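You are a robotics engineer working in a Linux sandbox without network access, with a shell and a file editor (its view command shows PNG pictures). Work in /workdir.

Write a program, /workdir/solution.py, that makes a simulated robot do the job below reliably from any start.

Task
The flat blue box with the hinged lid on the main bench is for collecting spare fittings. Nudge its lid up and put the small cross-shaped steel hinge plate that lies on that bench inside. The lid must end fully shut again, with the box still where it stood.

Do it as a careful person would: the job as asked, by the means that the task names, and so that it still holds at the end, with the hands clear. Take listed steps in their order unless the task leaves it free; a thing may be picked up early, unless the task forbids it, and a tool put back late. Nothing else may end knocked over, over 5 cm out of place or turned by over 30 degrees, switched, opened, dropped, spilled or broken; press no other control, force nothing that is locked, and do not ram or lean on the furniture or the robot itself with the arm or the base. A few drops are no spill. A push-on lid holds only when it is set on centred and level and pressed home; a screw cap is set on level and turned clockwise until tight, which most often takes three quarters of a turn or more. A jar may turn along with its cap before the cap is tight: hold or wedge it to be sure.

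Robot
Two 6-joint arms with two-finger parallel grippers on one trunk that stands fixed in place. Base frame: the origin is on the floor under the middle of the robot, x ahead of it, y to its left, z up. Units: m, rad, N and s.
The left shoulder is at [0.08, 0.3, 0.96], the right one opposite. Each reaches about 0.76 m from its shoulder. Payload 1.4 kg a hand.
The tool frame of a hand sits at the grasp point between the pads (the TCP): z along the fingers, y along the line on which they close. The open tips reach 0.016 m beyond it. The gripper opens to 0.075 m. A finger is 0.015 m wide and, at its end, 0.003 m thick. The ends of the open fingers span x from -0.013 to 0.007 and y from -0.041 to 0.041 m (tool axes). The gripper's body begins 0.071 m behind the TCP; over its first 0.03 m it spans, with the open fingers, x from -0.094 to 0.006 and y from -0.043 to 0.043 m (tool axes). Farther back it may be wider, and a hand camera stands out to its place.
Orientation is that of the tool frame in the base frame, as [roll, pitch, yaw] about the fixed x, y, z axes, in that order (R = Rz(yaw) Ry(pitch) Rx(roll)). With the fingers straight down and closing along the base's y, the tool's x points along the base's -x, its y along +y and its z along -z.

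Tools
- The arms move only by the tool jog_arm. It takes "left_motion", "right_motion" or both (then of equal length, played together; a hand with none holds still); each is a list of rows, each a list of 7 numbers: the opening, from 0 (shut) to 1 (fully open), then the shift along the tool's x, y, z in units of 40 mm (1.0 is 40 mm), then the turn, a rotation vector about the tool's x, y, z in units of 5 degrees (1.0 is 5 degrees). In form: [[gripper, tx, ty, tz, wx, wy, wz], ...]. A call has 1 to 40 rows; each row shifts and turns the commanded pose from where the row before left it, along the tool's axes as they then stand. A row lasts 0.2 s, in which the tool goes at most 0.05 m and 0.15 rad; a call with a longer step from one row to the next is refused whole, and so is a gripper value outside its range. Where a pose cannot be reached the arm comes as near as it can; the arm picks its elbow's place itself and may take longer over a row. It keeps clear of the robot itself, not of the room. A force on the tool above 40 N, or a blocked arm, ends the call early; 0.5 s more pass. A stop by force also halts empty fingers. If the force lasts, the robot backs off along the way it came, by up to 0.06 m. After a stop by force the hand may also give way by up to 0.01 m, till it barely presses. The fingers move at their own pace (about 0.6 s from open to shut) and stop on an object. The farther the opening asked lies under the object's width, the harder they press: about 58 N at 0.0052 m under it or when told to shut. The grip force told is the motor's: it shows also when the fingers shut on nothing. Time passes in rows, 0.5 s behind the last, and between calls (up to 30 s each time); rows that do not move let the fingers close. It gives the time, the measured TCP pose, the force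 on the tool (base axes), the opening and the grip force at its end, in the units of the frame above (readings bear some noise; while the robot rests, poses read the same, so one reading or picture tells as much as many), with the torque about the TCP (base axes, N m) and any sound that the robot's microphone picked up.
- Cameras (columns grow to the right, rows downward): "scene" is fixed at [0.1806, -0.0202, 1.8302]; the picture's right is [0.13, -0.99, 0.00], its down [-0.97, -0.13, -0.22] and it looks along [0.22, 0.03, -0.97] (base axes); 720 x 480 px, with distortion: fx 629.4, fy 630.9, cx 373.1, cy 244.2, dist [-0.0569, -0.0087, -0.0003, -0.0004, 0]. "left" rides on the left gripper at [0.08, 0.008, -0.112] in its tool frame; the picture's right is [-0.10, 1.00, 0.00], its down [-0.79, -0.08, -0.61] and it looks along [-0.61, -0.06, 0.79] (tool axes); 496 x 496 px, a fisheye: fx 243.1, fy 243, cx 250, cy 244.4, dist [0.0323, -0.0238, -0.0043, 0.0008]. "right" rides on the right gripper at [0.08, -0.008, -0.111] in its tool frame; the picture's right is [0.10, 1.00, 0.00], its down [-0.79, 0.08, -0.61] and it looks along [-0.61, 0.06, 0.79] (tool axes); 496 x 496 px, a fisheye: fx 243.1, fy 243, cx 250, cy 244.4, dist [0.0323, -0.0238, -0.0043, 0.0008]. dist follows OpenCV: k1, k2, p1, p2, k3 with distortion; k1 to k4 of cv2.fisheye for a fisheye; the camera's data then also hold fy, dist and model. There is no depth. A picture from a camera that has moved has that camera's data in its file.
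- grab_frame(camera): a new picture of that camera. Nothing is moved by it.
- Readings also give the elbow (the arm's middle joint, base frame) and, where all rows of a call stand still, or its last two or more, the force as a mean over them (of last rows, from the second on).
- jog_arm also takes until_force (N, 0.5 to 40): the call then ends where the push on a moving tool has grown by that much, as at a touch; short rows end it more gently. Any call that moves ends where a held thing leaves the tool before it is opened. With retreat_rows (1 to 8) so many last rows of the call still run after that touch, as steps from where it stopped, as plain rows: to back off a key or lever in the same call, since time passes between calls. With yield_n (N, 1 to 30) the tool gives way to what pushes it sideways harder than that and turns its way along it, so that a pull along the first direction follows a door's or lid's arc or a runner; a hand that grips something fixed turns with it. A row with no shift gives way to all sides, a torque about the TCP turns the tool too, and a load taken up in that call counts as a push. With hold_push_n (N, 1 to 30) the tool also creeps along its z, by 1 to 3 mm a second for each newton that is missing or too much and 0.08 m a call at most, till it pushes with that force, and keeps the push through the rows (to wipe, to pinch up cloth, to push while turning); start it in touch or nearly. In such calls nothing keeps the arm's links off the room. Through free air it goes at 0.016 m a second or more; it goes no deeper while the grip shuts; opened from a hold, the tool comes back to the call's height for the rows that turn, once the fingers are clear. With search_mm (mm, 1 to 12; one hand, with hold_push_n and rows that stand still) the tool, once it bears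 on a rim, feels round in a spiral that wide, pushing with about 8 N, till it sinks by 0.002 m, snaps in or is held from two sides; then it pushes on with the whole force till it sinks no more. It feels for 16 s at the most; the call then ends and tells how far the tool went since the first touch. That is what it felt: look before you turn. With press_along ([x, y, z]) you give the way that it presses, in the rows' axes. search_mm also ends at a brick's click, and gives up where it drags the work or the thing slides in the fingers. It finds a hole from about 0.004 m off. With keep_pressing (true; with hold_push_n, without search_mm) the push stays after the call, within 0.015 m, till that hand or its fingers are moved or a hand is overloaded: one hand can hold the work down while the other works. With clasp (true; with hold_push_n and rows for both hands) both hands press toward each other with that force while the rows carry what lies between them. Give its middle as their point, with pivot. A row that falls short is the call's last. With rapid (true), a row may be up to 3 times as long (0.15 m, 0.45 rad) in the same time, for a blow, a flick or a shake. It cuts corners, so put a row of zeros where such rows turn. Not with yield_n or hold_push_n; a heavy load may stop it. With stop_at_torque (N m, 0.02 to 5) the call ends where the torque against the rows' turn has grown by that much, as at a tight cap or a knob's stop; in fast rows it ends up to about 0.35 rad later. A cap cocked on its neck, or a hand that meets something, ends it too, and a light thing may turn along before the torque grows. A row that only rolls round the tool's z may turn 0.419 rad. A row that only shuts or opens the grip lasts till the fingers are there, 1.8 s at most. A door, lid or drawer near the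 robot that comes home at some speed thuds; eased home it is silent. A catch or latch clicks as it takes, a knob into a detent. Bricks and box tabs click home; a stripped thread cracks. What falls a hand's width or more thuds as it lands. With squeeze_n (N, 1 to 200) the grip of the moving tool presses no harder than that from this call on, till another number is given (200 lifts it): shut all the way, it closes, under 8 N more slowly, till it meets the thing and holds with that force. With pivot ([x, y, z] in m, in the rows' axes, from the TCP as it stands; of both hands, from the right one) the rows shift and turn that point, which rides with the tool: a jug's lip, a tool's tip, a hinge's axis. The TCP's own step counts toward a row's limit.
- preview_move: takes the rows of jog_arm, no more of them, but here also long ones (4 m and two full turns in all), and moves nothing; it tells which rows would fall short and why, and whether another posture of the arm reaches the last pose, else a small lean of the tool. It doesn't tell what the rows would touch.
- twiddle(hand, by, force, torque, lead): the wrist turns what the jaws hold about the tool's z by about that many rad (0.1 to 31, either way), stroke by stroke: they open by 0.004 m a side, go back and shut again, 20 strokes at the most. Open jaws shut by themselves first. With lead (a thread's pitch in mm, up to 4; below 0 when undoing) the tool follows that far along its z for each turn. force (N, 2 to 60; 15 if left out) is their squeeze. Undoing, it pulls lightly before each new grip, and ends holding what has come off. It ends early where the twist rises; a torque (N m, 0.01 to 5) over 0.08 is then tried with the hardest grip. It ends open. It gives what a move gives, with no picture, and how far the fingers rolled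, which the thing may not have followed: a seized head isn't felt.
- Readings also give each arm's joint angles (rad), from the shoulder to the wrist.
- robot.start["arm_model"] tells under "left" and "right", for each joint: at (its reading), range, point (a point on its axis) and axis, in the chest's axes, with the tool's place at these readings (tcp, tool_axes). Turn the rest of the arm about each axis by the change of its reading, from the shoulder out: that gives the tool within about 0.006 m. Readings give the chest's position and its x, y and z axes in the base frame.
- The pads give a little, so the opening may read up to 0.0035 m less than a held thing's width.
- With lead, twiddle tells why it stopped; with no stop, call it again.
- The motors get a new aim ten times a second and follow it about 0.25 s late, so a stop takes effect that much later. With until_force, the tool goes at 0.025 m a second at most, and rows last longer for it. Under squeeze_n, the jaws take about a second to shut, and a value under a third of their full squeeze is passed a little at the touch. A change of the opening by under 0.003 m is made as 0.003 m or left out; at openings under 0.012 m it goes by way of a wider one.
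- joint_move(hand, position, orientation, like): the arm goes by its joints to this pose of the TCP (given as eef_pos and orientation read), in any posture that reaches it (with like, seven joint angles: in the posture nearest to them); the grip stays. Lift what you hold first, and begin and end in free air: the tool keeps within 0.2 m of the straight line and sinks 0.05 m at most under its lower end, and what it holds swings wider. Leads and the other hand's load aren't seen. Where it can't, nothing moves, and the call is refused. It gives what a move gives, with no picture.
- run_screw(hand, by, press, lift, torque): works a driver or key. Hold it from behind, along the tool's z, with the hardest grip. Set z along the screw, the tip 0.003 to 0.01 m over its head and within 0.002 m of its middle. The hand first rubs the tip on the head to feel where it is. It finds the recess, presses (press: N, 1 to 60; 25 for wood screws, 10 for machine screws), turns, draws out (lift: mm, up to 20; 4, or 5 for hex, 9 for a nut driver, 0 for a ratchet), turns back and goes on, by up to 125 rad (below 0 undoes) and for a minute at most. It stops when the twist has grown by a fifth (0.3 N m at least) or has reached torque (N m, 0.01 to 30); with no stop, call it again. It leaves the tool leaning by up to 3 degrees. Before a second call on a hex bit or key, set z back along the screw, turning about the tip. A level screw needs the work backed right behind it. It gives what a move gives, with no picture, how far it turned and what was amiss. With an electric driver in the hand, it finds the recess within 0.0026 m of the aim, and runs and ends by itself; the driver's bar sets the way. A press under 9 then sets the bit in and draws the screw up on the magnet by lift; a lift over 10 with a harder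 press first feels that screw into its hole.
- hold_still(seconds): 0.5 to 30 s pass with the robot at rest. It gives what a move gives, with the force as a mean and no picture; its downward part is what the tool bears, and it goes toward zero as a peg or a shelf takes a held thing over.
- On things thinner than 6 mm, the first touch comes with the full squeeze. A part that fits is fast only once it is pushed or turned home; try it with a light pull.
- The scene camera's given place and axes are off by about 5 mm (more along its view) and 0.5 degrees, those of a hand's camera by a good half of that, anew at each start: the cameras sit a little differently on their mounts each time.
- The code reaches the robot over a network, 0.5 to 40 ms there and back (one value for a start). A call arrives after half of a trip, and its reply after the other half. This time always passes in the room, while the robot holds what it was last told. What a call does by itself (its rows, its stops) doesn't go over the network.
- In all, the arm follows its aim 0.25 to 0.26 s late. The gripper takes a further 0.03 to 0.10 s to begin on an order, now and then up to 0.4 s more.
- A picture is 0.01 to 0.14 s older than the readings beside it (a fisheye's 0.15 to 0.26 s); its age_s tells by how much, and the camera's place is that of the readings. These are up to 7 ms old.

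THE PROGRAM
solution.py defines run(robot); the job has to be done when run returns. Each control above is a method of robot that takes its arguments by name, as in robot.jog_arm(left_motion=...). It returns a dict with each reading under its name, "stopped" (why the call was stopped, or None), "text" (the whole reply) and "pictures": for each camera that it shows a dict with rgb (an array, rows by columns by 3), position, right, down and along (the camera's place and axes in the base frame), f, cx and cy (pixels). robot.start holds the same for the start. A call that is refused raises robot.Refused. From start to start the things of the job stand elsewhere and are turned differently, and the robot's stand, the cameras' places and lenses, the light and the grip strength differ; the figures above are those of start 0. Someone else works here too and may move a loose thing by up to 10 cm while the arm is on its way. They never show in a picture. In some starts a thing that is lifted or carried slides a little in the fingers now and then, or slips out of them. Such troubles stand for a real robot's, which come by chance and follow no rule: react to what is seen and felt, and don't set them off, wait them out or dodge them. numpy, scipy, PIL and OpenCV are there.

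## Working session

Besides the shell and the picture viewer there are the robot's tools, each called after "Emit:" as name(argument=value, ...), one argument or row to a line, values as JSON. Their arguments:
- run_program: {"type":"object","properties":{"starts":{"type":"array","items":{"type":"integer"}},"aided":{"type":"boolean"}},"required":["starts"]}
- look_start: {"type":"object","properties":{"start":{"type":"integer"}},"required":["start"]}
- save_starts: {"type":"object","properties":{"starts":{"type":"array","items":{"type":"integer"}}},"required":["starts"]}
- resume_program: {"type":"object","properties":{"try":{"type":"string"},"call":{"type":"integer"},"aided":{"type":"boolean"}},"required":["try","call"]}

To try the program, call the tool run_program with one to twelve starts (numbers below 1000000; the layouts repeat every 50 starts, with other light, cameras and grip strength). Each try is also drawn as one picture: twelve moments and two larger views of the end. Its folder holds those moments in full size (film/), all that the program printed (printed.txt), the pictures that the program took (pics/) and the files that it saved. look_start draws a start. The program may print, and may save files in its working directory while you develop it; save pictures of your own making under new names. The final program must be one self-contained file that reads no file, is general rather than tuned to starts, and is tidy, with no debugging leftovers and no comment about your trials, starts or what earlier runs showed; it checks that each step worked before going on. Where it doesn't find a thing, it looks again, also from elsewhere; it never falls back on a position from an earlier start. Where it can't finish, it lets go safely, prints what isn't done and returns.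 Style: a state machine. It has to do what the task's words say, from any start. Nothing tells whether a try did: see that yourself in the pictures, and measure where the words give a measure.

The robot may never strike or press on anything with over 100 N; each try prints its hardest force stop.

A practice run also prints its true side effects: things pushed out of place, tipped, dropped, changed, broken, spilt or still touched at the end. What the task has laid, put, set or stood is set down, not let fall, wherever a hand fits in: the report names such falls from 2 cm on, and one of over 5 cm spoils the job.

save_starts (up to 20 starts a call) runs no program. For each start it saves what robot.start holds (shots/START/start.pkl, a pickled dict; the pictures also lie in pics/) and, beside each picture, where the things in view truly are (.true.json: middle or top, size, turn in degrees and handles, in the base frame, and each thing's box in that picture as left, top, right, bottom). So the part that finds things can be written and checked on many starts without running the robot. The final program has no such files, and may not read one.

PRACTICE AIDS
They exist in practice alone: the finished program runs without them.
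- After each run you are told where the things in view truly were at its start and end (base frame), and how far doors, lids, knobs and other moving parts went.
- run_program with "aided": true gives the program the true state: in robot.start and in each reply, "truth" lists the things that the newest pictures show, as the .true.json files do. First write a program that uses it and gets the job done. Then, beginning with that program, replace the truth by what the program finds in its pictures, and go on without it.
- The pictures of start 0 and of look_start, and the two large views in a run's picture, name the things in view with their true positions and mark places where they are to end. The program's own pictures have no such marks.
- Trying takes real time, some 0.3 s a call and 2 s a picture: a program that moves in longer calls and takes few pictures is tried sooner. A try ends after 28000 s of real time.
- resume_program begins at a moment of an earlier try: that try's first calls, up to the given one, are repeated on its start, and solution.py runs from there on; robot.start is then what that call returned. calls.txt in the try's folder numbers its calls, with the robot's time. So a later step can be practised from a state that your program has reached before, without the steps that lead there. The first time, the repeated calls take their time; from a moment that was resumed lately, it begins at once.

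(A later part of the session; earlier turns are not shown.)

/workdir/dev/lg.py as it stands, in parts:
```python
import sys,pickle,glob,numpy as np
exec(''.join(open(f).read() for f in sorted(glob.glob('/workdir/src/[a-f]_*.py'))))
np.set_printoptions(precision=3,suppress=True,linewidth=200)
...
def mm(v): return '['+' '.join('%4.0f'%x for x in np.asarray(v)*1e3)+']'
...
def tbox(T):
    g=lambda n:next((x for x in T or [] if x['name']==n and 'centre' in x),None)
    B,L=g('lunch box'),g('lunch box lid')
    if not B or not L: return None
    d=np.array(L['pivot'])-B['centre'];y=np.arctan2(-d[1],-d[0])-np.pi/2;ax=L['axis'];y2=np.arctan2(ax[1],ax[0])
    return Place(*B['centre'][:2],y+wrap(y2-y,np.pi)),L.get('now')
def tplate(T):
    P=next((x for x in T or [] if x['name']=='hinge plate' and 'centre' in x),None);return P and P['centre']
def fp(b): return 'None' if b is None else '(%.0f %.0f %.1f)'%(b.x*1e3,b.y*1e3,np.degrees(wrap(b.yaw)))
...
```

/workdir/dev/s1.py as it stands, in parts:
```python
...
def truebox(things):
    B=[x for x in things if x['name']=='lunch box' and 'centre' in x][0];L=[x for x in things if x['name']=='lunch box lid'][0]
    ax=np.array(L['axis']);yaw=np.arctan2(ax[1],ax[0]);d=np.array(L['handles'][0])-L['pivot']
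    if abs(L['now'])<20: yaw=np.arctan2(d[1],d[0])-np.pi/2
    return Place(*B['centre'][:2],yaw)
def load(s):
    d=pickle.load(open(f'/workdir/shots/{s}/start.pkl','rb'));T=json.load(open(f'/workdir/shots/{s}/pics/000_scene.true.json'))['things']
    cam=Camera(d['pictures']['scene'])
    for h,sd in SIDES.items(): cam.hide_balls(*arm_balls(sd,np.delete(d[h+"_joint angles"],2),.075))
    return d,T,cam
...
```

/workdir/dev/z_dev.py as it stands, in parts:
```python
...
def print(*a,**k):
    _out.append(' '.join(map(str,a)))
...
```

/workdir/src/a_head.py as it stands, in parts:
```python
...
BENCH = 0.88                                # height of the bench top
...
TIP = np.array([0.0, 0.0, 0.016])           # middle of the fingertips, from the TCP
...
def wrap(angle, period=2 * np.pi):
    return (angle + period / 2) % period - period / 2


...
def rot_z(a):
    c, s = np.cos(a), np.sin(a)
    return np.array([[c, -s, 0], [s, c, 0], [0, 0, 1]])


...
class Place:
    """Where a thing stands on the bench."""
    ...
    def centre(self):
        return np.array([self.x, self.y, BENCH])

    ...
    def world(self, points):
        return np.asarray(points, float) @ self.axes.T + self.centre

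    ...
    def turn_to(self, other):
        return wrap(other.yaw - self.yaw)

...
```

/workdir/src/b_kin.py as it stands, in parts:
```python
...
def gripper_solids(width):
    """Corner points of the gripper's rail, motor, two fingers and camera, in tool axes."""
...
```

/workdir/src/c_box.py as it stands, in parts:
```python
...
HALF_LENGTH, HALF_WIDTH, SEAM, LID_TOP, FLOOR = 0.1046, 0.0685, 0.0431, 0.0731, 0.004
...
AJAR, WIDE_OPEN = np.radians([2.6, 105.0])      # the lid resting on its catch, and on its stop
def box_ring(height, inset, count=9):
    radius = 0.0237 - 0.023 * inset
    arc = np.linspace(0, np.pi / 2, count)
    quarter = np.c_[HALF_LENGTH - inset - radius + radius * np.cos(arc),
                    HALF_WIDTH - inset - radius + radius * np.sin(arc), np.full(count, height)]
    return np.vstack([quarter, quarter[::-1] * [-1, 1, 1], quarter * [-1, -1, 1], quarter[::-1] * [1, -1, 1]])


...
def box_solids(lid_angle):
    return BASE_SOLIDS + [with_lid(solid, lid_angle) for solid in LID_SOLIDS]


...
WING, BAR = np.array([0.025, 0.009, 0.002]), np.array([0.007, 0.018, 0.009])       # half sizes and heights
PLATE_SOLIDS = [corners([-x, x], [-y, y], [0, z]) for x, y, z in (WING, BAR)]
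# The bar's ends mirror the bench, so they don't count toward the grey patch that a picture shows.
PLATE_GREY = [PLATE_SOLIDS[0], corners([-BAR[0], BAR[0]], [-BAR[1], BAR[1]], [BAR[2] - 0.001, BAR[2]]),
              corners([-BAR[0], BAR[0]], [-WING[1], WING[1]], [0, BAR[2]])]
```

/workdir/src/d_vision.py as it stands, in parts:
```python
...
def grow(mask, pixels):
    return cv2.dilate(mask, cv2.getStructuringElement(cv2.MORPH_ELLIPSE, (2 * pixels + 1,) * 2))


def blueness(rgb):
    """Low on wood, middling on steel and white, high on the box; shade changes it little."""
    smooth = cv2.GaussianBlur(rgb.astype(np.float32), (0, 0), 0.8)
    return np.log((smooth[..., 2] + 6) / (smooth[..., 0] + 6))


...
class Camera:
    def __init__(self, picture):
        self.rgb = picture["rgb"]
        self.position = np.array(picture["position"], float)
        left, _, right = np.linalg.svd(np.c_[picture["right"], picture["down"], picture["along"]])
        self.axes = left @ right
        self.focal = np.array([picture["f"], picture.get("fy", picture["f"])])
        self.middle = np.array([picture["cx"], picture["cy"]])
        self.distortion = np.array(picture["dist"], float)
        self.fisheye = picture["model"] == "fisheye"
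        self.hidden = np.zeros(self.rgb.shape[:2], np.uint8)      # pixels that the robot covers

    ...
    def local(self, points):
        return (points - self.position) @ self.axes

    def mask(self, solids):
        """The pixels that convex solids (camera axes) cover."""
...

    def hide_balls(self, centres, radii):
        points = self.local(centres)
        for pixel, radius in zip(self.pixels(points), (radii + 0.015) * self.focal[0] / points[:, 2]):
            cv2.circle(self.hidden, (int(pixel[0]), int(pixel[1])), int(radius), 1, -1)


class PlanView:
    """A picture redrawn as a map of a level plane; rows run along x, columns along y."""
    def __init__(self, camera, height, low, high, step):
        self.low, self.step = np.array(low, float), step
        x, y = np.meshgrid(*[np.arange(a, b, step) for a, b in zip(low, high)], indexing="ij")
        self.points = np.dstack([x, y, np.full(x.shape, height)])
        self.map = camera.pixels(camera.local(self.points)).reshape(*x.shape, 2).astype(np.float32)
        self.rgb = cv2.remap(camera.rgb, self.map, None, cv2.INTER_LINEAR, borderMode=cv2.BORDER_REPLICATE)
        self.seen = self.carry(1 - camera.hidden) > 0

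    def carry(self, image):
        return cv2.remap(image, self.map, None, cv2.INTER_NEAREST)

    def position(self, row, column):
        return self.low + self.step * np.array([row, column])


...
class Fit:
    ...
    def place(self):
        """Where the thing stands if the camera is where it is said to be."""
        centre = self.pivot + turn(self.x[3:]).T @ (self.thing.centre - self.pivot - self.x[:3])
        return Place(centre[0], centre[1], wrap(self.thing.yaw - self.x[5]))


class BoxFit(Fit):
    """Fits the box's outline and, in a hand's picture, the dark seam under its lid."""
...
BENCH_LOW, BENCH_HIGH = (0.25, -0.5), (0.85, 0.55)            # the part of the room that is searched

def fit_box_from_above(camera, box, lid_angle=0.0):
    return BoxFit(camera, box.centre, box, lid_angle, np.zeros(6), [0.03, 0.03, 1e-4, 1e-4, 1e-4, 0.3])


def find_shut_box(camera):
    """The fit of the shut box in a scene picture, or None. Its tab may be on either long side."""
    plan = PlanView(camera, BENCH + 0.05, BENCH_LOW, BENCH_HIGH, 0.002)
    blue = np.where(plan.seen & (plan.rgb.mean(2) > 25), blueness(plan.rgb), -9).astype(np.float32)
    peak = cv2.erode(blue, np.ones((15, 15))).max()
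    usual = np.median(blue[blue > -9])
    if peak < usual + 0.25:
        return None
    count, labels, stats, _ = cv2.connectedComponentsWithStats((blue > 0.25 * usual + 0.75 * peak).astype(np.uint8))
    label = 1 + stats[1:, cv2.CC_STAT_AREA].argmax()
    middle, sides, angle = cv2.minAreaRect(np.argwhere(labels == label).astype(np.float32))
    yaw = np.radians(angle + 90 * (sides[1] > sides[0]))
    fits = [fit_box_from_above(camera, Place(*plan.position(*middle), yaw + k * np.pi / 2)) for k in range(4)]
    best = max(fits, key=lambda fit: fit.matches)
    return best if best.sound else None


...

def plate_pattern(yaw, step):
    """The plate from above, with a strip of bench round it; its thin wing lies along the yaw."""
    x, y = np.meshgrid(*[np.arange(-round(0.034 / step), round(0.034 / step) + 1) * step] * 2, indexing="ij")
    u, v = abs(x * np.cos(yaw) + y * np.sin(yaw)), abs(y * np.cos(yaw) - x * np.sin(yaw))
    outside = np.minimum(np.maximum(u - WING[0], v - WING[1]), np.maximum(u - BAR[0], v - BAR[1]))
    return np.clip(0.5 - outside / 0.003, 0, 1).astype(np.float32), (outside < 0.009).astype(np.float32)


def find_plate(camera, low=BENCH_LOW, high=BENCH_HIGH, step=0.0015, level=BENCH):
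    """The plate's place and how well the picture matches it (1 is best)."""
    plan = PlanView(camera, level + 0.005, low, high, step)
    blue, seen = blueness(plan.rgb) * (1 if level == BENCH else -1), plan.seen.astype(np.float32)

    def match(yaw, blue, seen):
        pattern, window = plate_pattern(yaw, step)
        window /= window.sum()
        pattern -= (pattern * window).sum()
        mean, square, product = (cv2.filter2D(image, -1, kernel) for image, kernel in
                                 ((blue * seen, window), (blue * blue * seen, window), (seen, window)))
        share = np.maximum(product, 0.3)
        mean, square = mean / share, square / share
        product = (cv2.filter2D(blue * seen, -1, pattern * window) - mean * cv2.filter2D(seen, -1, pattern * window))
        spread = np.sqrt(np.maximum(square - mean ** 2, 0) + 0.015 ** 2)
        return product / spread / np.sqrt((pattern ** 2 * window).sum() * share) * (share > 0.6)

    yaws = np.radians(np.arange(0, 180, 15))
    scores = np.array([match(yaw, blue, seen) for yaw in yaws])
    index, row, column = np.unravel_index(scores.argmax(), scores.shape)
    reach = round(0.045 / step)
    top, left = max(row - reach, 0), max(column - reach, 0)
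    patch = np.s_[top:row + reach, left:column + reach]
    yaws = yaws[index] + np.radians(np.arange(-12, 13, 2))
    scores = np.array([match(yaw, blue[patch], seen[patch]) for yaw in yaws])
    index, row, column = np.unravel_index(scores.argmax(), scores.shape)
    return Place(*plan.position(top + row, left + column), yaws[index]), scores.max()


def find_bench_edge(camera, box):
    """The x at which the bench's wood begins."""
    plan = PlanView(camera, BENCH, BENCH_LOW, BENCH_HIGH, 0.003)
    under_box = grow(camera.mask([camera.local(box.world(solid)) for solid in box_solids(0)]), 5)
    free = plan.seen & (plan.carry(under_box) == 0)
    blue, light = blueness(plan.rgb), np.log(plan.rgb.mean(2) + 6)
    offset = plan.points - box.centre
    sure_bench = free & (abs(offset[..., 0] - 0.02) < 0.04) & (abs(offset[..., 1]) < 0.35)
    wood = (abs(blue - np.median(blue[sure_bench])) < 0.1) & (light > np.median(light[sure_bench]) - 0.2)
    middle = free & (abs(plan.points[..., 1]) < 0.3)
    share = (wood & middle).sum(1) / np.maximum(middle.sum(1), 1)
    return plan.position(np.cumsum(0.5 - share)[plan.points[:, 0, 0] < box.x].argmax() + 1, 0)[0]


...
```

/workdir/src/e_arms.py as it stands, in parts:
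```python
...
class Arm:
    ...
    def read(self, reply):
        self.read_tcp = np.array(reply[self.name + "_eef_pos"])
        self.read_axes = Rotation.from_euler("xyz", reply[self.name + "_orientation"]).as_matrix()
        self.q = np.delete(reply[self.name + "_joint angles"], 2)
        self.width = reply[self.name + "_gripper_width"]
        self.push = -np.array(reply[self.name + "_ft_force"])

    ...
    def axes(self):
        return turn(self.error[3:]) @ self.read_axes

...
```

```bash
cd /workdir; cp -r src /tmp/src_066; python3 - <<'E'
import re
def sub(f,a,b,cnt=1):
    s=open(f).read();assert s.count(a)>=1,(f,a);open(f,'w').write(s.replace(a,b,cnt))
def cut(f,a,b,new):
    s=open(f).read();i=s.index(a);j=s.index(b,i) if b else len(s);open(f,'w').write(s[:i]+new+s[j:])
# ---- vision
V='src/d_vision.py'
cut(V,'def find_shut_box','def plate_pattern','''def find_blue_patch(camera):
    """The middle of the largest very blue patch over the bench and the way of its long side, or None."""
    plan = PlanView(camera, BENCH + 0.05, BENCH_LOW, BENCH_HIGH, 0.002)
    blue = np.where(plan.seen & (plan.rgb.mean(2) > 25), blueness(plan.rgb), -9).astype(np.float32)
    peak = cv2.erode(blue, np.ones((15, 15))).max()
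    usual = np.median(blue[blue > -9])
    if peak < usual + 0.25:
        return None
    _, labels, stats, _ = cv2.connectedComponentsWithStats((blue > 0.25 * usual + 0.75 * peak).astype(np.uint8))
    label = 1 + stats[1:, cv2.CC_STAT_AREA].argmax()
    middle, sides, angle = cv2.minAreaRect(np.argwhere(labels == label).astype(np.float32))
    return Place(*plan.position(*middle), np.radians(angle + 90 * (sides[1] > sides[0])))


def find_box(camera, expected, may_be_open):
    """The fit of the box in a picture from above, the way round that is expected; or None."""
    patch = find_blue_patch(camera)
    if not patch:
        return None
    guesses = [(replace(patch, yaw=patch.yaw + k * np.pi / 2), 0.0) for k in range(4)]
    if expected:
        guesses = [guess for guess in guesses if abs(expected.turn_to(guess[0])) < np.pi / 2]
    if may_be_open:
        base = patch.centre + 0.06 * expected.axes[:, 1]
        guesses += [(expected, WIDE_OPEN), (Place(base[0], base[1], expected.yaw), WIDE_OPEN)]
    fits = [BoxFit(camera, box.centre, box, lid_angle, np.zeros(6), [0.03, 0.03, 1e-4, 1e-4, 1e-4, 0.3])
            for box, lid_angle in guesses]
    return max((fit for fit in fits if fit.sound), key=lambda fit: fit.matches, default=None)


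''')
cut(V,'def fit_box_from_above','def find_blue_patch','')
cut(V,'def find_plate(','def find_bench_edge','''def match_plate(plan, blue, seen):
    """The place at which a map best shows the plate as a raised patch, and how well (1 is best)."""
    seen = seen.astype(np.float32)

    def match(yaw, blue, seen):
        def blur(image, kernel):
            return cv2.filter2D(image, -1, kernel, borderType=cv2.BORDER_CONSTANT)

        pattern, window = plate_pattern(yaw, plan.step)
        window /= window.sum()
        pattern -= (pattern * window).sum()
        share = np.maximum(blur(seen, window), 0.3)
        mean, square = blur(blue * seen, window) / share, blur(blue * blue * seen, window) / share
        product = blur(blue * seen, pattern * window) - mean * blur(seen, pattern * window)
        spread = np.sqrt(np.maximum(square - mean ** 2, 0) + 0.015 ** 2)
        return product / spread / np.sqrt((pattern ** 2 * window).sum()) * (share > 0.6)

    yaws = np.radians(np.arange(0, 180, 15))
    scores = np.array([match(yaw, blue, seen) for yaw in yaws])
    index, row, column = np.unravel_index(scores.argmax(), scores.shape)
    reach = round(0.045 / plan.step)
    top, left = max(row - reach, 0), max(column - reach, 0)
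    patch = np.s_[top:row + reach, left:column + reach]
    yaws = yaws[index] + np.radians(np.arange(-12, 13, 2))
    scores = np.array([match(yaw, blue[patch], seen[patch]) for yaw in yaws])
    index, row, column = np.unravel_index(scores.argmax(), scores.shape)
    return Place(*plan.position(top + row, left + column), yaws[index]), scores.max()


def find_plate(camera, low, high):
    """The plate's place on this part of the bench, and how well the picture matches it."""
    plan = PlanView(camera, BENCH + 0.005, low, high, 0.0015)
    return match_plate(plan, blueness(plan.rgb), plan.seen)


def plate_in_box(camera, box):
    """How well the picture matches the plate on the floor of the open box."""
    plan = PlanView(camera, BENCH + FLOOR + 0.005, box.centre[:2] - 0.11, box.centre[:2] + 0.11, 0.0015)
    mouth = plan.carry(camera.mask([camera.local(box.world(box_ring(SEAM, 0.007)))])) > 0
    floor = (abs(box.local(plan.points)[..., :2]) < [0.098, 0.062]).all(2)
    return match_plate(plan, -blueness(plan.rgb), plan.seen & mouth & floor)[1]


''')
sub(V,'''        under_box = ''','''        under_box = ''',0) if False else None
sub(V,'''    under_box = grow(camera.mask([camera.local(box.world(solid)) for solid in box_solids(0)]), 5)
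    free = plan.seen & (plan.carry(under_box) == 0)
''','''    free = plan.seen
''')
sub(V,'''    def hide_balls(self''','''    def without(self, box, lid_angle):
        """The same picture with the box hidden."""
        camera = copy(self)
        camera.hidden = self.hidden | grow(self.mask([self.local(box.world(s)) for s in box_solids(lid_angle)]), 3)
        return camera

    def hide_balls(self''')
sub(V,'plan = PlanView(camera, BENCH, BENCH_LOW, BENCH_HIGH, 0.003)\n    free = plan.seen\n','plan = PlanView(camera.without(box, 0.0), BENCH, BENCH_LOW, BENCH_HIGH, 0.003)\n')
s=open(V).read().replace('sure_bench = free &','sure_bench = plan.seen &').replace('middle = free &','middle = plan.seen &').replace('# pixels that the robot covers','# pixels that are left out');open(V,'w').write(s)
E
cat > dev/s2.py <<'E'
import sys;sys.path.insert(0,'/workdir/dev')
from s1 import *
for s in range(int(sys.argv[1]),50,2):
    d,T,cam=load(s);tb=truebox(T);P=[x for x in T if x['name']=='hinge plate'][0]
    f=find_box(cam,None,False)
    if f is None: print(s,'NO BOX');continue
    b=f.place();e=find_bench_edge(cam,b);p,sc=find_plate(cam.without(b,0),(e-.04,BENCH_LOW[1]),BENCH_HIGH)
    c2=cam.without(b,0);c2.hidden=c2.hidden|grow(c2.mask([c2.local(p.world(S)) for S in PLATE_SOLIDS]),8);p2,s2=find_plate(c2,(e-.04,BENCH_LOW[1]),BENCH_HIGH)
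    print(s,'box %.0f %.0f %.0f'%((b.x-tb.x)*1e3,(b.y-tb.y)*1e3,np.degrees(tb.turn_to(b))),'| plate %.0f %.0f yaw %.0f sc %.2f next %.2f'%((p.x-P['centre'][0])*1e3,(p.y-P['centre'][1])*1e3,np.degrees(wrap(p.yaw-np.radians(P['yaw']),np.pi)),sc,s2),'| edge %.3f'%e)
E
(python3 dev/s2.py 0 > /tmp/o0 & python3 dev/s2.py 1 > /tmp/o1; wait); paste /tmp/o0 /tmp/o1
```

```text
0 box -0 -18 -0 | plate -0 -16 yaw 0 sc 0.82 next 0.62 | edge 0.400	1 box -9 -13 0 | plate -8 -17 yaw 0 sc 0.91 next 0.57 | edge 0.442
2 box -12 1 -0 | plate -11 2 yaw 0 sc 0.92 next 0.57 | edge 0.388	3 box -2 -3 0 | plate -4 -3 yaw 0 sc 0.92 next 0.62 | edge 0.400
4 box 4 7 -0 | plate 3 7 yaw -1 sc 0.90 next 0.58 | edge 0.355	5 box 1 -5 -0 | plate 2 -9 yaw -1 sc 0.88 next 0.59 | edge 0.406
6 box 13 1 -1 | plate 15 1 yaw 1 sc 0.91 next 0.54 | edge 0.364	7 box -2 1 -0 | plate 2 -3 yaw 0 sc 0.90 next 0.57 | edge 0.451
8 box -7 -1 0 | plate -6 -1 yaw 1 sc 0.91 next 0.61 | edge 0.394	9 box 4 2 179 | plate 6 3 yaw -1 sc 0.90 next 0.54 | edge 0.454
10 box 10 5 0 | plate 12 7 yaw 0 sc 0.89 next 0.63 | edge 0.412	11 box -2 5 -0 | plate -1 3 yaw 1 sc 0.92 next 0.58 | edge 0.352
12 box 0 -0 0 | plate -1 -0 yaw 1 sc 0.93 next 0.60 | edge 0.352	13 box 7 1 -0 | plate 8 3 yaw -1 sc 0.92 next 0.57 | edge 0.409
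14 box -7 -3 -0 | plate -6 -3 yaw 1 sc 0.92 next 0.56 | edge 0.394	15 box 10 -4 -180 | plate 9 -4 yaw 0 sc 0.88 next 0.56 | edge 0.412
16 box 5 16 1 | plate 3 16 yaw 0 sc 0.88 next 0.58 | edge 0.457	17 box -2 2 0 | plate -2 2 yaw -2 sc 0.86 next 0.61 | edge 0.400
18 box -5 -4 0 | plate -7 -5 yaw 1 sc 0.90 next 0.59 | edge 0.397	19 box -8 0 -0 | plate -6 -1 yaw 1 sc 0.89 next 0.61 | edge 0.394
20 box -4 2 -180 | plate -8 -0 yaw 1 sc 0.92 next 0.58 | edge 0.346	21 box -0 3 -0 | plate 0 4 yaw 1 sc 0.83 next 0.59 | edge 0.349
22 box -0 6 -1 | plate 2 4 yaw 2 sc 0.84 next 0.57 | edge 0.454	23 box 5 -4 -0 | plate 7 -2 yaw 0 sc 0.92 next 0.63 | edge 0.358
24 box 4 -5 0 | plate 7 -6 yaw -2 sc 0.83 next 0.59 | edge 0.406	25 box -7 8 -1 | plate -6 6 yaw -1 sc 0.89 next 0.59 | edge 0.346
26 box 8 -4 0 | plate 6 -3 yaw 1 sc 0.92 next 0.58 | edge 0.457	27 box -8 -0 0 | plate -10 -2 yaw -1 sc 0.86 next 0.64 | edge 0.394
28 box -2 2 -0 | plate -3 -1 yaw -1 sc 0.88 next 0.57 | edge 0.352	29 box -7 4 0 | plate -8 2 yaw 1 sc 0.88 next 0.58 | edge 0.394
30 box 3 0 1 | plate 1 2 yaw 0 sc 0.89 next 0.57 | edge 0.451	31 box -5 11 -0 | plate -6 12 yaw 1 sc 0.90 next 0.59 | edge 0.346
32 box 3 -3 0 | plate 1 -3 yaw 0 sc 0.91 next 0.57 | edge 0.355	33 box -0 -0 1 | plate -2 -1 yaw 1 sc 0.91 next 0.58 | edge 0.451
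34 box -4 2 -1 | plate -3 2 yaw -1 sc 0.89 next 0.57 | edge 0.448	35 box 2 2 -0 | plate 5 1 yaw -1 sc 0.91 next 0.64 | edge 0.457
36 box -3 -6 0 | plate -4 -8 yaw 1 sc 0.84 next 0.59 | edge 0.397	37 box -7 0 0 | plate -7 -1 yaw -1 sc 0.91 next 0.59 | edge 0.394
38 box 2 0 0 | plate 2 -2 yaw -1 sc 0.83 next 0.63 | edge 0.355	39 box 19 2 0 | plate 16 4 yaw 1 sc 0.75 next 0.56 | edge 0.469
40 box 9 -1 0 | plate 9 0 yaw 0 sc 0.91 next 0.62 | edge 0.358	41 box -15 5 -0 | plate -14 6 yaw 0 sc 0.93 next 0.57 | edge 0.385
42 box -9 6 -0 | plate -8 4 yaw 0 sc 0.90 next 0.60 | edge 0.394	43 box 2 -3 -0 | plate 4 3 yaw 0 sc 0.92 next 0.59 | edge 0.352
44 box 3 -7 0 | plate 2 -8 yaw 0 sc 0.88 next 0.58 | edge 0.406	45 box -0 6 -0 | plate 0 6 yaw -1 sc 0.93 next 0.58 | edge 0.352
46 box 2 5 0 | plate 1 6 yaw 2 sc 0.89 next 0.56 | edge 0.403	47 box -4 -13 -0 | plate -3 -12 yaw -1 sc 0.93 next 0.58 | edge 0.346
48 box -2 1 0 | plate -2 3 yaw 0 sc 0.90 next 0.57 | edge 0.400	49 box 2 3 1 | plate -1 1 yaw 1 sc 0.92 next 0.58 | edge 0.400
```

```bash
cd /workdir; sed -i 's|np.sqrt((pattern \*\* 2 \* window).sum()) \* (share > 0.6)|np.sqrt((pattern ** 2 * window).sum() * share) * (share > 0.6)|' src/d_vision.py; cat > dev/s3.py <<'E'
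import sys;sys.path.insert(0,'/workdir/dev')
from lg import *
for run in ('066_start2','066_start9','066_start30','066_start72','063_start72'):
    L=load(run);tb=None;last=None;n_open=0;tp=None;print(run)
    for i,(n,k,o) in enumerate(L):
        t=tbox(o.get('truth'));tb=t or tb;tp=tplate(o.get('truth')) or tp
        if n!='grab_frame': last=o;continue
        h=k['camera'];cam=Camera(o['pictures'][h])
        if h=='scene':
            if tb and tb[1]>90 and n_open<5:
                n_open+=1;f=find_box(cam,tb[0],True)
                if f is None: print(i,'NO BOX');continue
                b=f.place();p,sc=find_plate(cam.without(b,f.lid_angle),(.4,-.5),BENCH_HIGH)
                print(i,'open box',fp(b),fp(tb[0]),'lid %.0f'%np.degrees(f.lid_angle),'inside %.2f'%plate_in_box(cam,b),'bench %.2f'%sc,fp(p),tp)
            continue
        R=Rotation.from_euler('xyz',last[h+'_orientation']).as_matrix();tcp=np.array(last[h+'_eef_pos'])
        if np.linalg.norm(tcp-tp)<.11 and i<130:
            solids=[cam.local(s@R.T+tcp) for s in gripper_solids(last[h+'_gripper_width'])[:-1]];cam.hidden=grow(cam.mask(solids),6)|(cam.rgb.max(2)<8)
            c=cam.without(tb[0],np.radians(tb[1])) if tb else cam
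            p,sc=find_plate(c,np.array(tp[:2])-.09,np.array(tp[:2])+.09);print(i,h,'tip z %.0f'%((tcp+R@TIP)[2]*1e3-880),mm(p.centre[:2]-tp[:2]),'yaw %.0f sc %.2f'%(np.degrees(p.yaw),sc))
E
python3 dev/s3.py
```

```text
066_start2
5 left tip z 78 [ -62   -3] yaw 116 sc 0.60
9 left tip z 76 [ -62   -3] yaw 116 sc 0.62
13 left tip z 75 [   5   -6] yaw 87 sc 0.61
17 left tip z 77 [ -62   -4] yaw 116 sc 0.61
21 left tip z 76 [   2   -4] yaw 77 sc 0.61
286 open box (492 9 90.8) (504 8 91.1) lid 105 inside 0.39 bench 0.58 (507 -191 87.0) [0.631, 0.097, 0.884]
288 open box (492 9 90.8) (504 8 91.1) lid 105 inside 0.39 bench 0.58 (507 -192 87.0) [0.631, 0.097, 0.884]
066_start9
5 left tip z 75 [   0   -6] yaw 84 sc 0.64
8 left tip z 33 [  83  -28] yaw 88 sc 0.56
12 left tip z 74 [   3   -3] yaw 79 sc 0.75
15 left tip z 25 [ -62  -38] yaw 146 sc 0.66
33 left tip z 68 [   3    0] yaw 79 sc 0.71
37 left tip z 74 [   2   -2] yaw 77 sc 0.75
40 left tip z 29 [   2    0] yaw 77 sc 0.68
44 left tip z 76 [   3   -6] yaw 77 sc 0.75
47 left tip z 31 [   2    0] yaw 77 sc 0.70
066_start30
5 left tip z 70 [  -4    8] yaw 41 sc 0.62
8 left tip z 24 [  -1    5] yaw 52 sc 0.66
33 left tip z 72 [  -4   -1] yaw 41 sc 0.66
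36 left tip z 29 [  -3   15] yaw 66 sc 0.66
49 left tip z 65 [  -4    8] yaw 39 sc 0.66
53 left tip z 22 [   0   11] yaw 56 sc 0.64
69 left tip z 67 [  -4    6] yaw 39 sc 0.68
71 left tip z 29 [  -4    9] yaw 54 sc 0.65
94 left tip z 63 [  -3   -3] yaw 37 sc 0.67
100 left tip z 29 [  -3    3] yaw 52 sc 0.65
403 open box (517 -14 91.4) (517 -14 91.1) lid 105 inside 0.43 bench 0.58 (570 -197 81.0) [0.645, 0.014, 0.884]
405 open box (517 -14 91.4) (517 -14 91.1) lid 105 inside 0.43 bench 0.57 (570 -194 79.0) [0.645, 0.014, 0.884]
415 open box (517 -14 91.4) (517 -14 91.1) lid 105 inside 0.43 bench 0.57 (571 -194 88.0) [0.645, 0.014, 0.884]
417 open box (517 -14 91.4) (517 -14 91.1) lid 105 inside 0.42 bench 0.57 (570 -196 81.0) [0.645, 0.014, 0.884]
427 open box (517 -14 91.4) (517 -14 91.1) lid 105 inside 0.43 bench 0.57 (570 -196 79.0) [0.645, 0.014, 0.884]
066_start72
5 left tip z 75 [   6   -7] yaw -4 sc 0.63
8 left tip z 37 [   3   -2] yaw -2 sc 0.80
52 left tip z 64 [ -13   -3] yaw 167 sc 0.46
56 left tip z 59 [  -7  -45] yaw 122 sc 0.56
85 left tip z 82 [   3   -2] yaw -2 sc 0.82
88 left tip z 75 [ -79  -51] yaw 109 sc 0.50
128 open box (524 5 91.2) (522 -1 91.7) lid 105 inside 0.36 bench 0.93 (547 187 -2.0) [0.545, 0.18, 0.884]
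166 open box (524 5 91.2) (522 -1 91.7) lid 105 inside 0.91 bench 0.61 (501 385 62.0) [0.508, 0.027, 0.888]
063_start72
5 left tip z 76 [   5   -4] yaw -2 sc 0.64
9 left tip z 38 [   5   -3] yaw -2 sc 0.65
46 left tip z 68 [   2   -2] yaw 0 sc 0.79
50 left tip z 57 [  -7  -49] yaw 81 sc 0.49
159 open box (548 15 90.4) (546 9 90.6) lid 105 inside 0.37 bench 0.91 (559 219 2.0) [0.557, 0.21, 0.884]
203 open box (548 16 90.3) (546 10 90.6) lid 105 inside 0.92 bench 0.59 (499 385 49.0) [0.533, 0.037, 0.888]
205 open box (548 16 90.2) (546 10 90.6) lid 105 inside 0.92 bench 0.59 (499 387 52.0) [0.533, 0.037, 0.888]
251 open box (547 17 90.4) (546 11 90.6) lid 105 inside 0.92 bench 0.59 (499 385 49.0) [0.533, 0.038, 0.888]
```

```bash
cd /workdir; cat > dev/ed.py <<'E'
def sub(f,a,b,cnt=1):
    s=open(f).read();assert s.count(a)>=1,(f,a);open(f,'w').write(s.replace(a,b,cnt))
def cut(f,a,b,new):
    s=open(f).read();i=s.index(a);j=s.index(b,i) if b else len(s);open(f,'w').write(s[:i]+new+s[j:])
A,B,C,V,E,F,G=['/workdir/src/'+n+'.py' for n in 'a_head b_kin c_box d_vision e_arms f_plan g_job'.split()]
E
cd dev; python3 - <<'E'
from ed import *
cut(V,'def plate_pattern','def find_bench_edge','''def plate_pattern(plan, yaw):
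    """The plate as it shows in the middle of a map, and a window that takes in a strip of bench round it."""
    eye = plan.eye - plan.points.mean((0, 1))
    slant = -eye[:2] / max(eye[2], np.linalg.norm(eye[:2]) / 4)
    half = round((0.038 + 0.005 * np.linalg.norm(slant)) / plan.step)
    pattern = np.zeros((2 * half + 1,) * 2, np.uint8)
    for solid in PLATE_GREY:
        points = (solid @ rot_z(yaw).T)[:, :2] + (solid[:, 2:] - PLATE_MIDDLE) * slant
        outline = cv2.convexHull((16 * (points[:, ::-1] / plan.step + half)).astype(np.int32))
        cv2.fillConvexPoly(pattern, outline, 1, shift=4)
    window = grow(pattern, round(0.009 / plan.step)).astype(np.float32)
    return cv2.GaussianBlur(pattern.astype(np.float32), (0, 0), 1.0), window / window.sum()


def match_plate(plan, blue, seen):
    """The place at which a map best shows the plate as a raised patch, and how well (1 is best)."""
    seen = seen.astype(np.float32)

    def blur(image, kernel):
        return cv2.filter2D(image, -1, kernel, borderType=cv2.BORDER_CONSTANT)

    def match(yaw, blue, seen):
        pattern, window = plate_pattern(plan, yaw)
        pattern -= (pattern * window).sum()
        share = np.maximum(blur(seen, window), 0.3)
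        mean, square = blur(blue * seen, window) / share, blur(blue * blue * seen, window) / share
        product = blur(blue * seen, pattern * window) - mean * blur(seen, pattern * window)
        spread = np.sqrt(np.maximum(square - mean ** 2, 0) + 0.03 ** 2)
        return product / spread / np.sqrt((pattern ** 2 * window).sum() * share) * (share > 0.6)

    yaws = np.radians(np.arange(0, 180, 15))
    scores = np.array([match(yaw, blue, seen) for yaw in yaws])
    index, row, column = np.unravel_index(scores.argmax(), scores.shape)
    reach = round(0.06 / plan.step)
    top, left = max(row - reach, 0), max(column - reach, 0)
    patch = np.s_[top:row + reach, left:column + reach]
    yaws = yaws[index] + np.radians(np.arange(-12, 13, 2))
    scores = np.array([match(yaw, blue[patch], seen[patch]) for yaw in yaws])
    index, row, column = np.unravel_index(scores.argmax(), scores.shape)
    return Place(*plan.position(top + row, left + column), yaws[index]), scores.max()


def find_plate(camera, low, high):
    """The plate's place on this part of the bench, and how well the picture matches it."""
    plan = PlanView(camera, BENCH + PLATE_MIDDLE, low, high, 0.0015)
    return match_plate(plan, blueness(plan.rgb), plan.seen)


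def plate_in_box(camera, box):
    """How well the picture matches the plate on the floor of the open box."""
    plan = PlanView(camera, BENCH + FLOOR + PLATE_MIDDLE, box.centre[:2] - 0.11, box.centre[:2] + 0.11, 0.0015)
    mouth = plan.carry(camera.mask([camera.local(box.world(box_ring(SEAM, 0.007)))])) > 0
    floor = (abs(box.local(plan.points)[..., :2]) < [0.098, 0.062]).all(2)
    return match_plate(plan, -blueness(plan.rgb), plan.seen & mouth & floor)[1]


''')
sub(V,"self.low, self.step = np.array(low, float), step","self.eye, self.low, self.step = camera.position, np.array(low, float), step")
sub(C,"PLATE_SOLIDS = [","PLATE_MIDDLE = BAR[2] / 2\nPLATE_SOLIDS = [")
E
cd ..; (python3 dev/s3.py > /tmp/o2 &  python3 dev/s2.py 1 > /tmp/o1;python3 dev/s2.py 0 > /tmp/o0; wait); cat /tmp/o2 | cut -c1-120; cat /tmp/o0 /tmp/o1 | awk '{print $1":"$13"/"$15"("$8-$3","$9-$4","$11")"}' | tr '\n' ' '
```

```text
066_start2
5 left tip z 78 [   6   -4] yaw 77 sc 0.67
9 left tip z 76 [   8   -4] yaw 77 sc 0.75
13 left tip z 75 [   5   -6] yaw 77 sc 0.73
17 left tip z 77 [   6   -6] yaw 77 sc 0.73
21 left tip z 76 [   5   -6] yaw 77 sc 0.73
286 open box (492 9 90.8) (504 8 91.1) lid 105 inside 0.41 bench 0.48 (529 312 92.0) [0.631, 0.097, 0.884]
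288 open box (492 9 90.8) (504 8 91.1) lid 105 inside 0.41 bench 0.49 (721 -267 124.0) [0.631, 0.097, 0.884]
066_start9
5 left tip z 75 [   2   -7] yaw 82 sc 0.66
8 left tip z 33 [   0   -7] yaw 83 sc 0.62
12 left tip z 74 [   5   -3] yaw 79 sc 0.73
15 left tip z 25 [   2    5] yaw 83 sc 0.62
33 left tip z 68 [   5    2] yaw 75 sc 0.72
37 left tip z 74 [   3   -2] yaw 73 sc 0.74
40 left tip z 29 [   3    0] yaw 75 sc 0.71
44 left tip z 76 [   5   -6] yaw 75 sc 0.76
47 left tip z 31 [   3    2] yaw 75 sc 0.71
066_start30
5 left tip z 70 [  -4    5] yaw 43 sc 0.64
8 left tip z 24 [  -3    3] yaw 43 sc 0.69
33 left tip z 72 [  -4   -3] yaw 41 sc 0.72
36 left tip z 29 [  -4   15] yaw 49 sc 0.64
49 left tip z 65 [  -3    6] yaw 41 sc 0.66
53 left tip z 22 [  -1    8] yaw 58 sc 0.63
69 left tip z 67 [  -4    5] yaw 41 sc 0.70
71 left tip z 29 [  -6    6] yaw 51 sc 0.67
94 left tip z 63 [  -3   -6] yaw 41 sc 0.73
100 left tip z 29 [  -3    3] yaw 43 sc 0.70
403 open box (517 -14 91.4) (517 -14 91.1) lid 105 inside 0.38 bench 0.57 (667 498 94.0) [0.645, 0.014, 0.884]
405 open box (517 -14 91.4) (517 -14 91.1) lid 105 inside 0.38 bench 0.58 (667 498 94.0) [0.645, 0.014, 0.884]
415 open box (517 -14 91.4) (517 -14 91.1) lid 105 inside 0.38 bench 0.57 (667 498 94.0) [0.645, 0.014, 0.884]
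417 open box (517 -14 91.4) (517 -14 91.1) lid 105 inside 0.38 bench 0.58 (667 498 94.0) [0.645, 0.014, 0.884]
427 open box (517 -14 91.4) (517 -14 91.1) lid 105 inside 0.38 bench 0.57 (667 498 94.0) [0.645, 0.014, 0.884]
066_start72
5 left tip z 75 [   8   -9] yaw -4 sc 0.71
8 left tip z 37 [   3   -5] yaw -4 sc 0.88
52 left tip z 64 [  -9    0] yaw 17 sc 0.42
56 left tip z 59 [ -15   -2] yaw 56 sc 0.46
85 left tip z 82 [   3   -2] yaw -4 sc 0.79
88 left tip z 75 [ -78  -49] yaw 111 sc 0.41
128 open box (524 5 91.2) (522 -1 91.7) lid 105 inside 0.38 bench 0.90 (547 187 0.0) [0.545, 0.18, 0.884]
166 open box (524 5 91.2) (522 -1 91.7) lid 105 inside 0.91 bench 0.54 (414 14 43.0) [0.508, 0.027, 0.888]
063_start72
5 left tip z 76 [   6   -6] yaw -4 sc 0.70
9 left tip z 38 [   8   -6] yaw -2 sc 0.84
46 left tip z 68 [   2   -2] yaw -2 sc 0.80
50 left tip z 57 [  -7  -48] yaw 84 sc 0.42
159 open box (548 15 90.4) (546 9 90.6) lid 105 inside 0.37 bench 0.90 (559 219 -2.0) [0.557, 0.21, 0.884]
203 open box (548 16 90.3) (546 10 90.6) lid 105 inside 0.92 bench 0.55 (414 -84 124.0) [0.533, 0.037, 0.888]
205 open box (548 16 90.2) (546 10 90.6) lid 105 inside 0.92 bench 0.56 (415 17 52.0) [0.533, 0.037, 0.888]
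251 open box (547 17 90.4) (546 11 90.6) lid 105 inside 0.92 bench 0.54 (415 17 60.0) [0.533, 0.038, 0.888]
0:0.82/0.59(1,2,-2) 2:0.87/0.51(1,1,0) 4:0.86/0.58(1,0,-1) 6:0.85/0.50(2,0,0) 8:0.86/0.54(1,0,-1) 10:0.88/0.63(3,2,0) 12:0.87/0.56(1,0,-1) 14:0.86/0.50(1,0,1) 16:0.86/0.54(-2,0,2) 18:0.87/0.60(0,-1,-1) 20:0.87/0.49(-4,-2,1) 22:0.80/0.52(4,-2,2) 24:0.83/0.59(3,-1,-2) 26:0.87/0.50(0,1,-1) 28:0.85/0.58(-1,-3,-1) 30:0.83/0.58(-2,2,0) 32:0.83/0.53(-2,0,0) 34:0.86/0.48(1,1,-1) 36:0.80/0.53(1,-1,3) 38:0.83/0.52(0,-2,-1) 40:0.87/0.53(1,1,0) 42:0.86/0.59(1,-2,-2) 44:0.82/0.47(0,-1,0) 46:0.84/0.52(-1,1,0) 48:0.86/0.59(1,2,0) 1:0.86/0.60(1,-4,0) 3:0.86/0.62(-2,0,2) 5:0.85/0.57(3,-2,1) 7:0.84/0.52(4,-4,0) 9:0.88/0.59(4,1,-3) 11:0.89/0.58(1,-2,1) 13:0.87/0.55(1,2,1) 15:0.85/0.47(1,0,-2) 17:0.86/0.58(0,1,-2) 19:0.88/0.60(2,-1,1) 21:0.82/0.59(0,1,1) 23:0.89/0.56(3,2,0) 25:0.84/0.56(3,-2,-1) 27:0.83/0.57(-1,0,1) 29:0.85/0.58(1,-2,3) 31:0.81/0.47(0,1,1) 33:0.85/0.53(-2,-1,1) 35:0.87/0.61(4,-1,-1) 37:0.86/0.47(0,-1,-3) 39:0.76/0.58(-3,2,-1) 41:0.86/0.50(1,1,0) 43:0.89/0.56(2,5,0) 45:0.88/0.49(2,0,-1) 47:0.87/0.48(1,1,-1) 49:0.85/0.59(-3,-2,1) 
```

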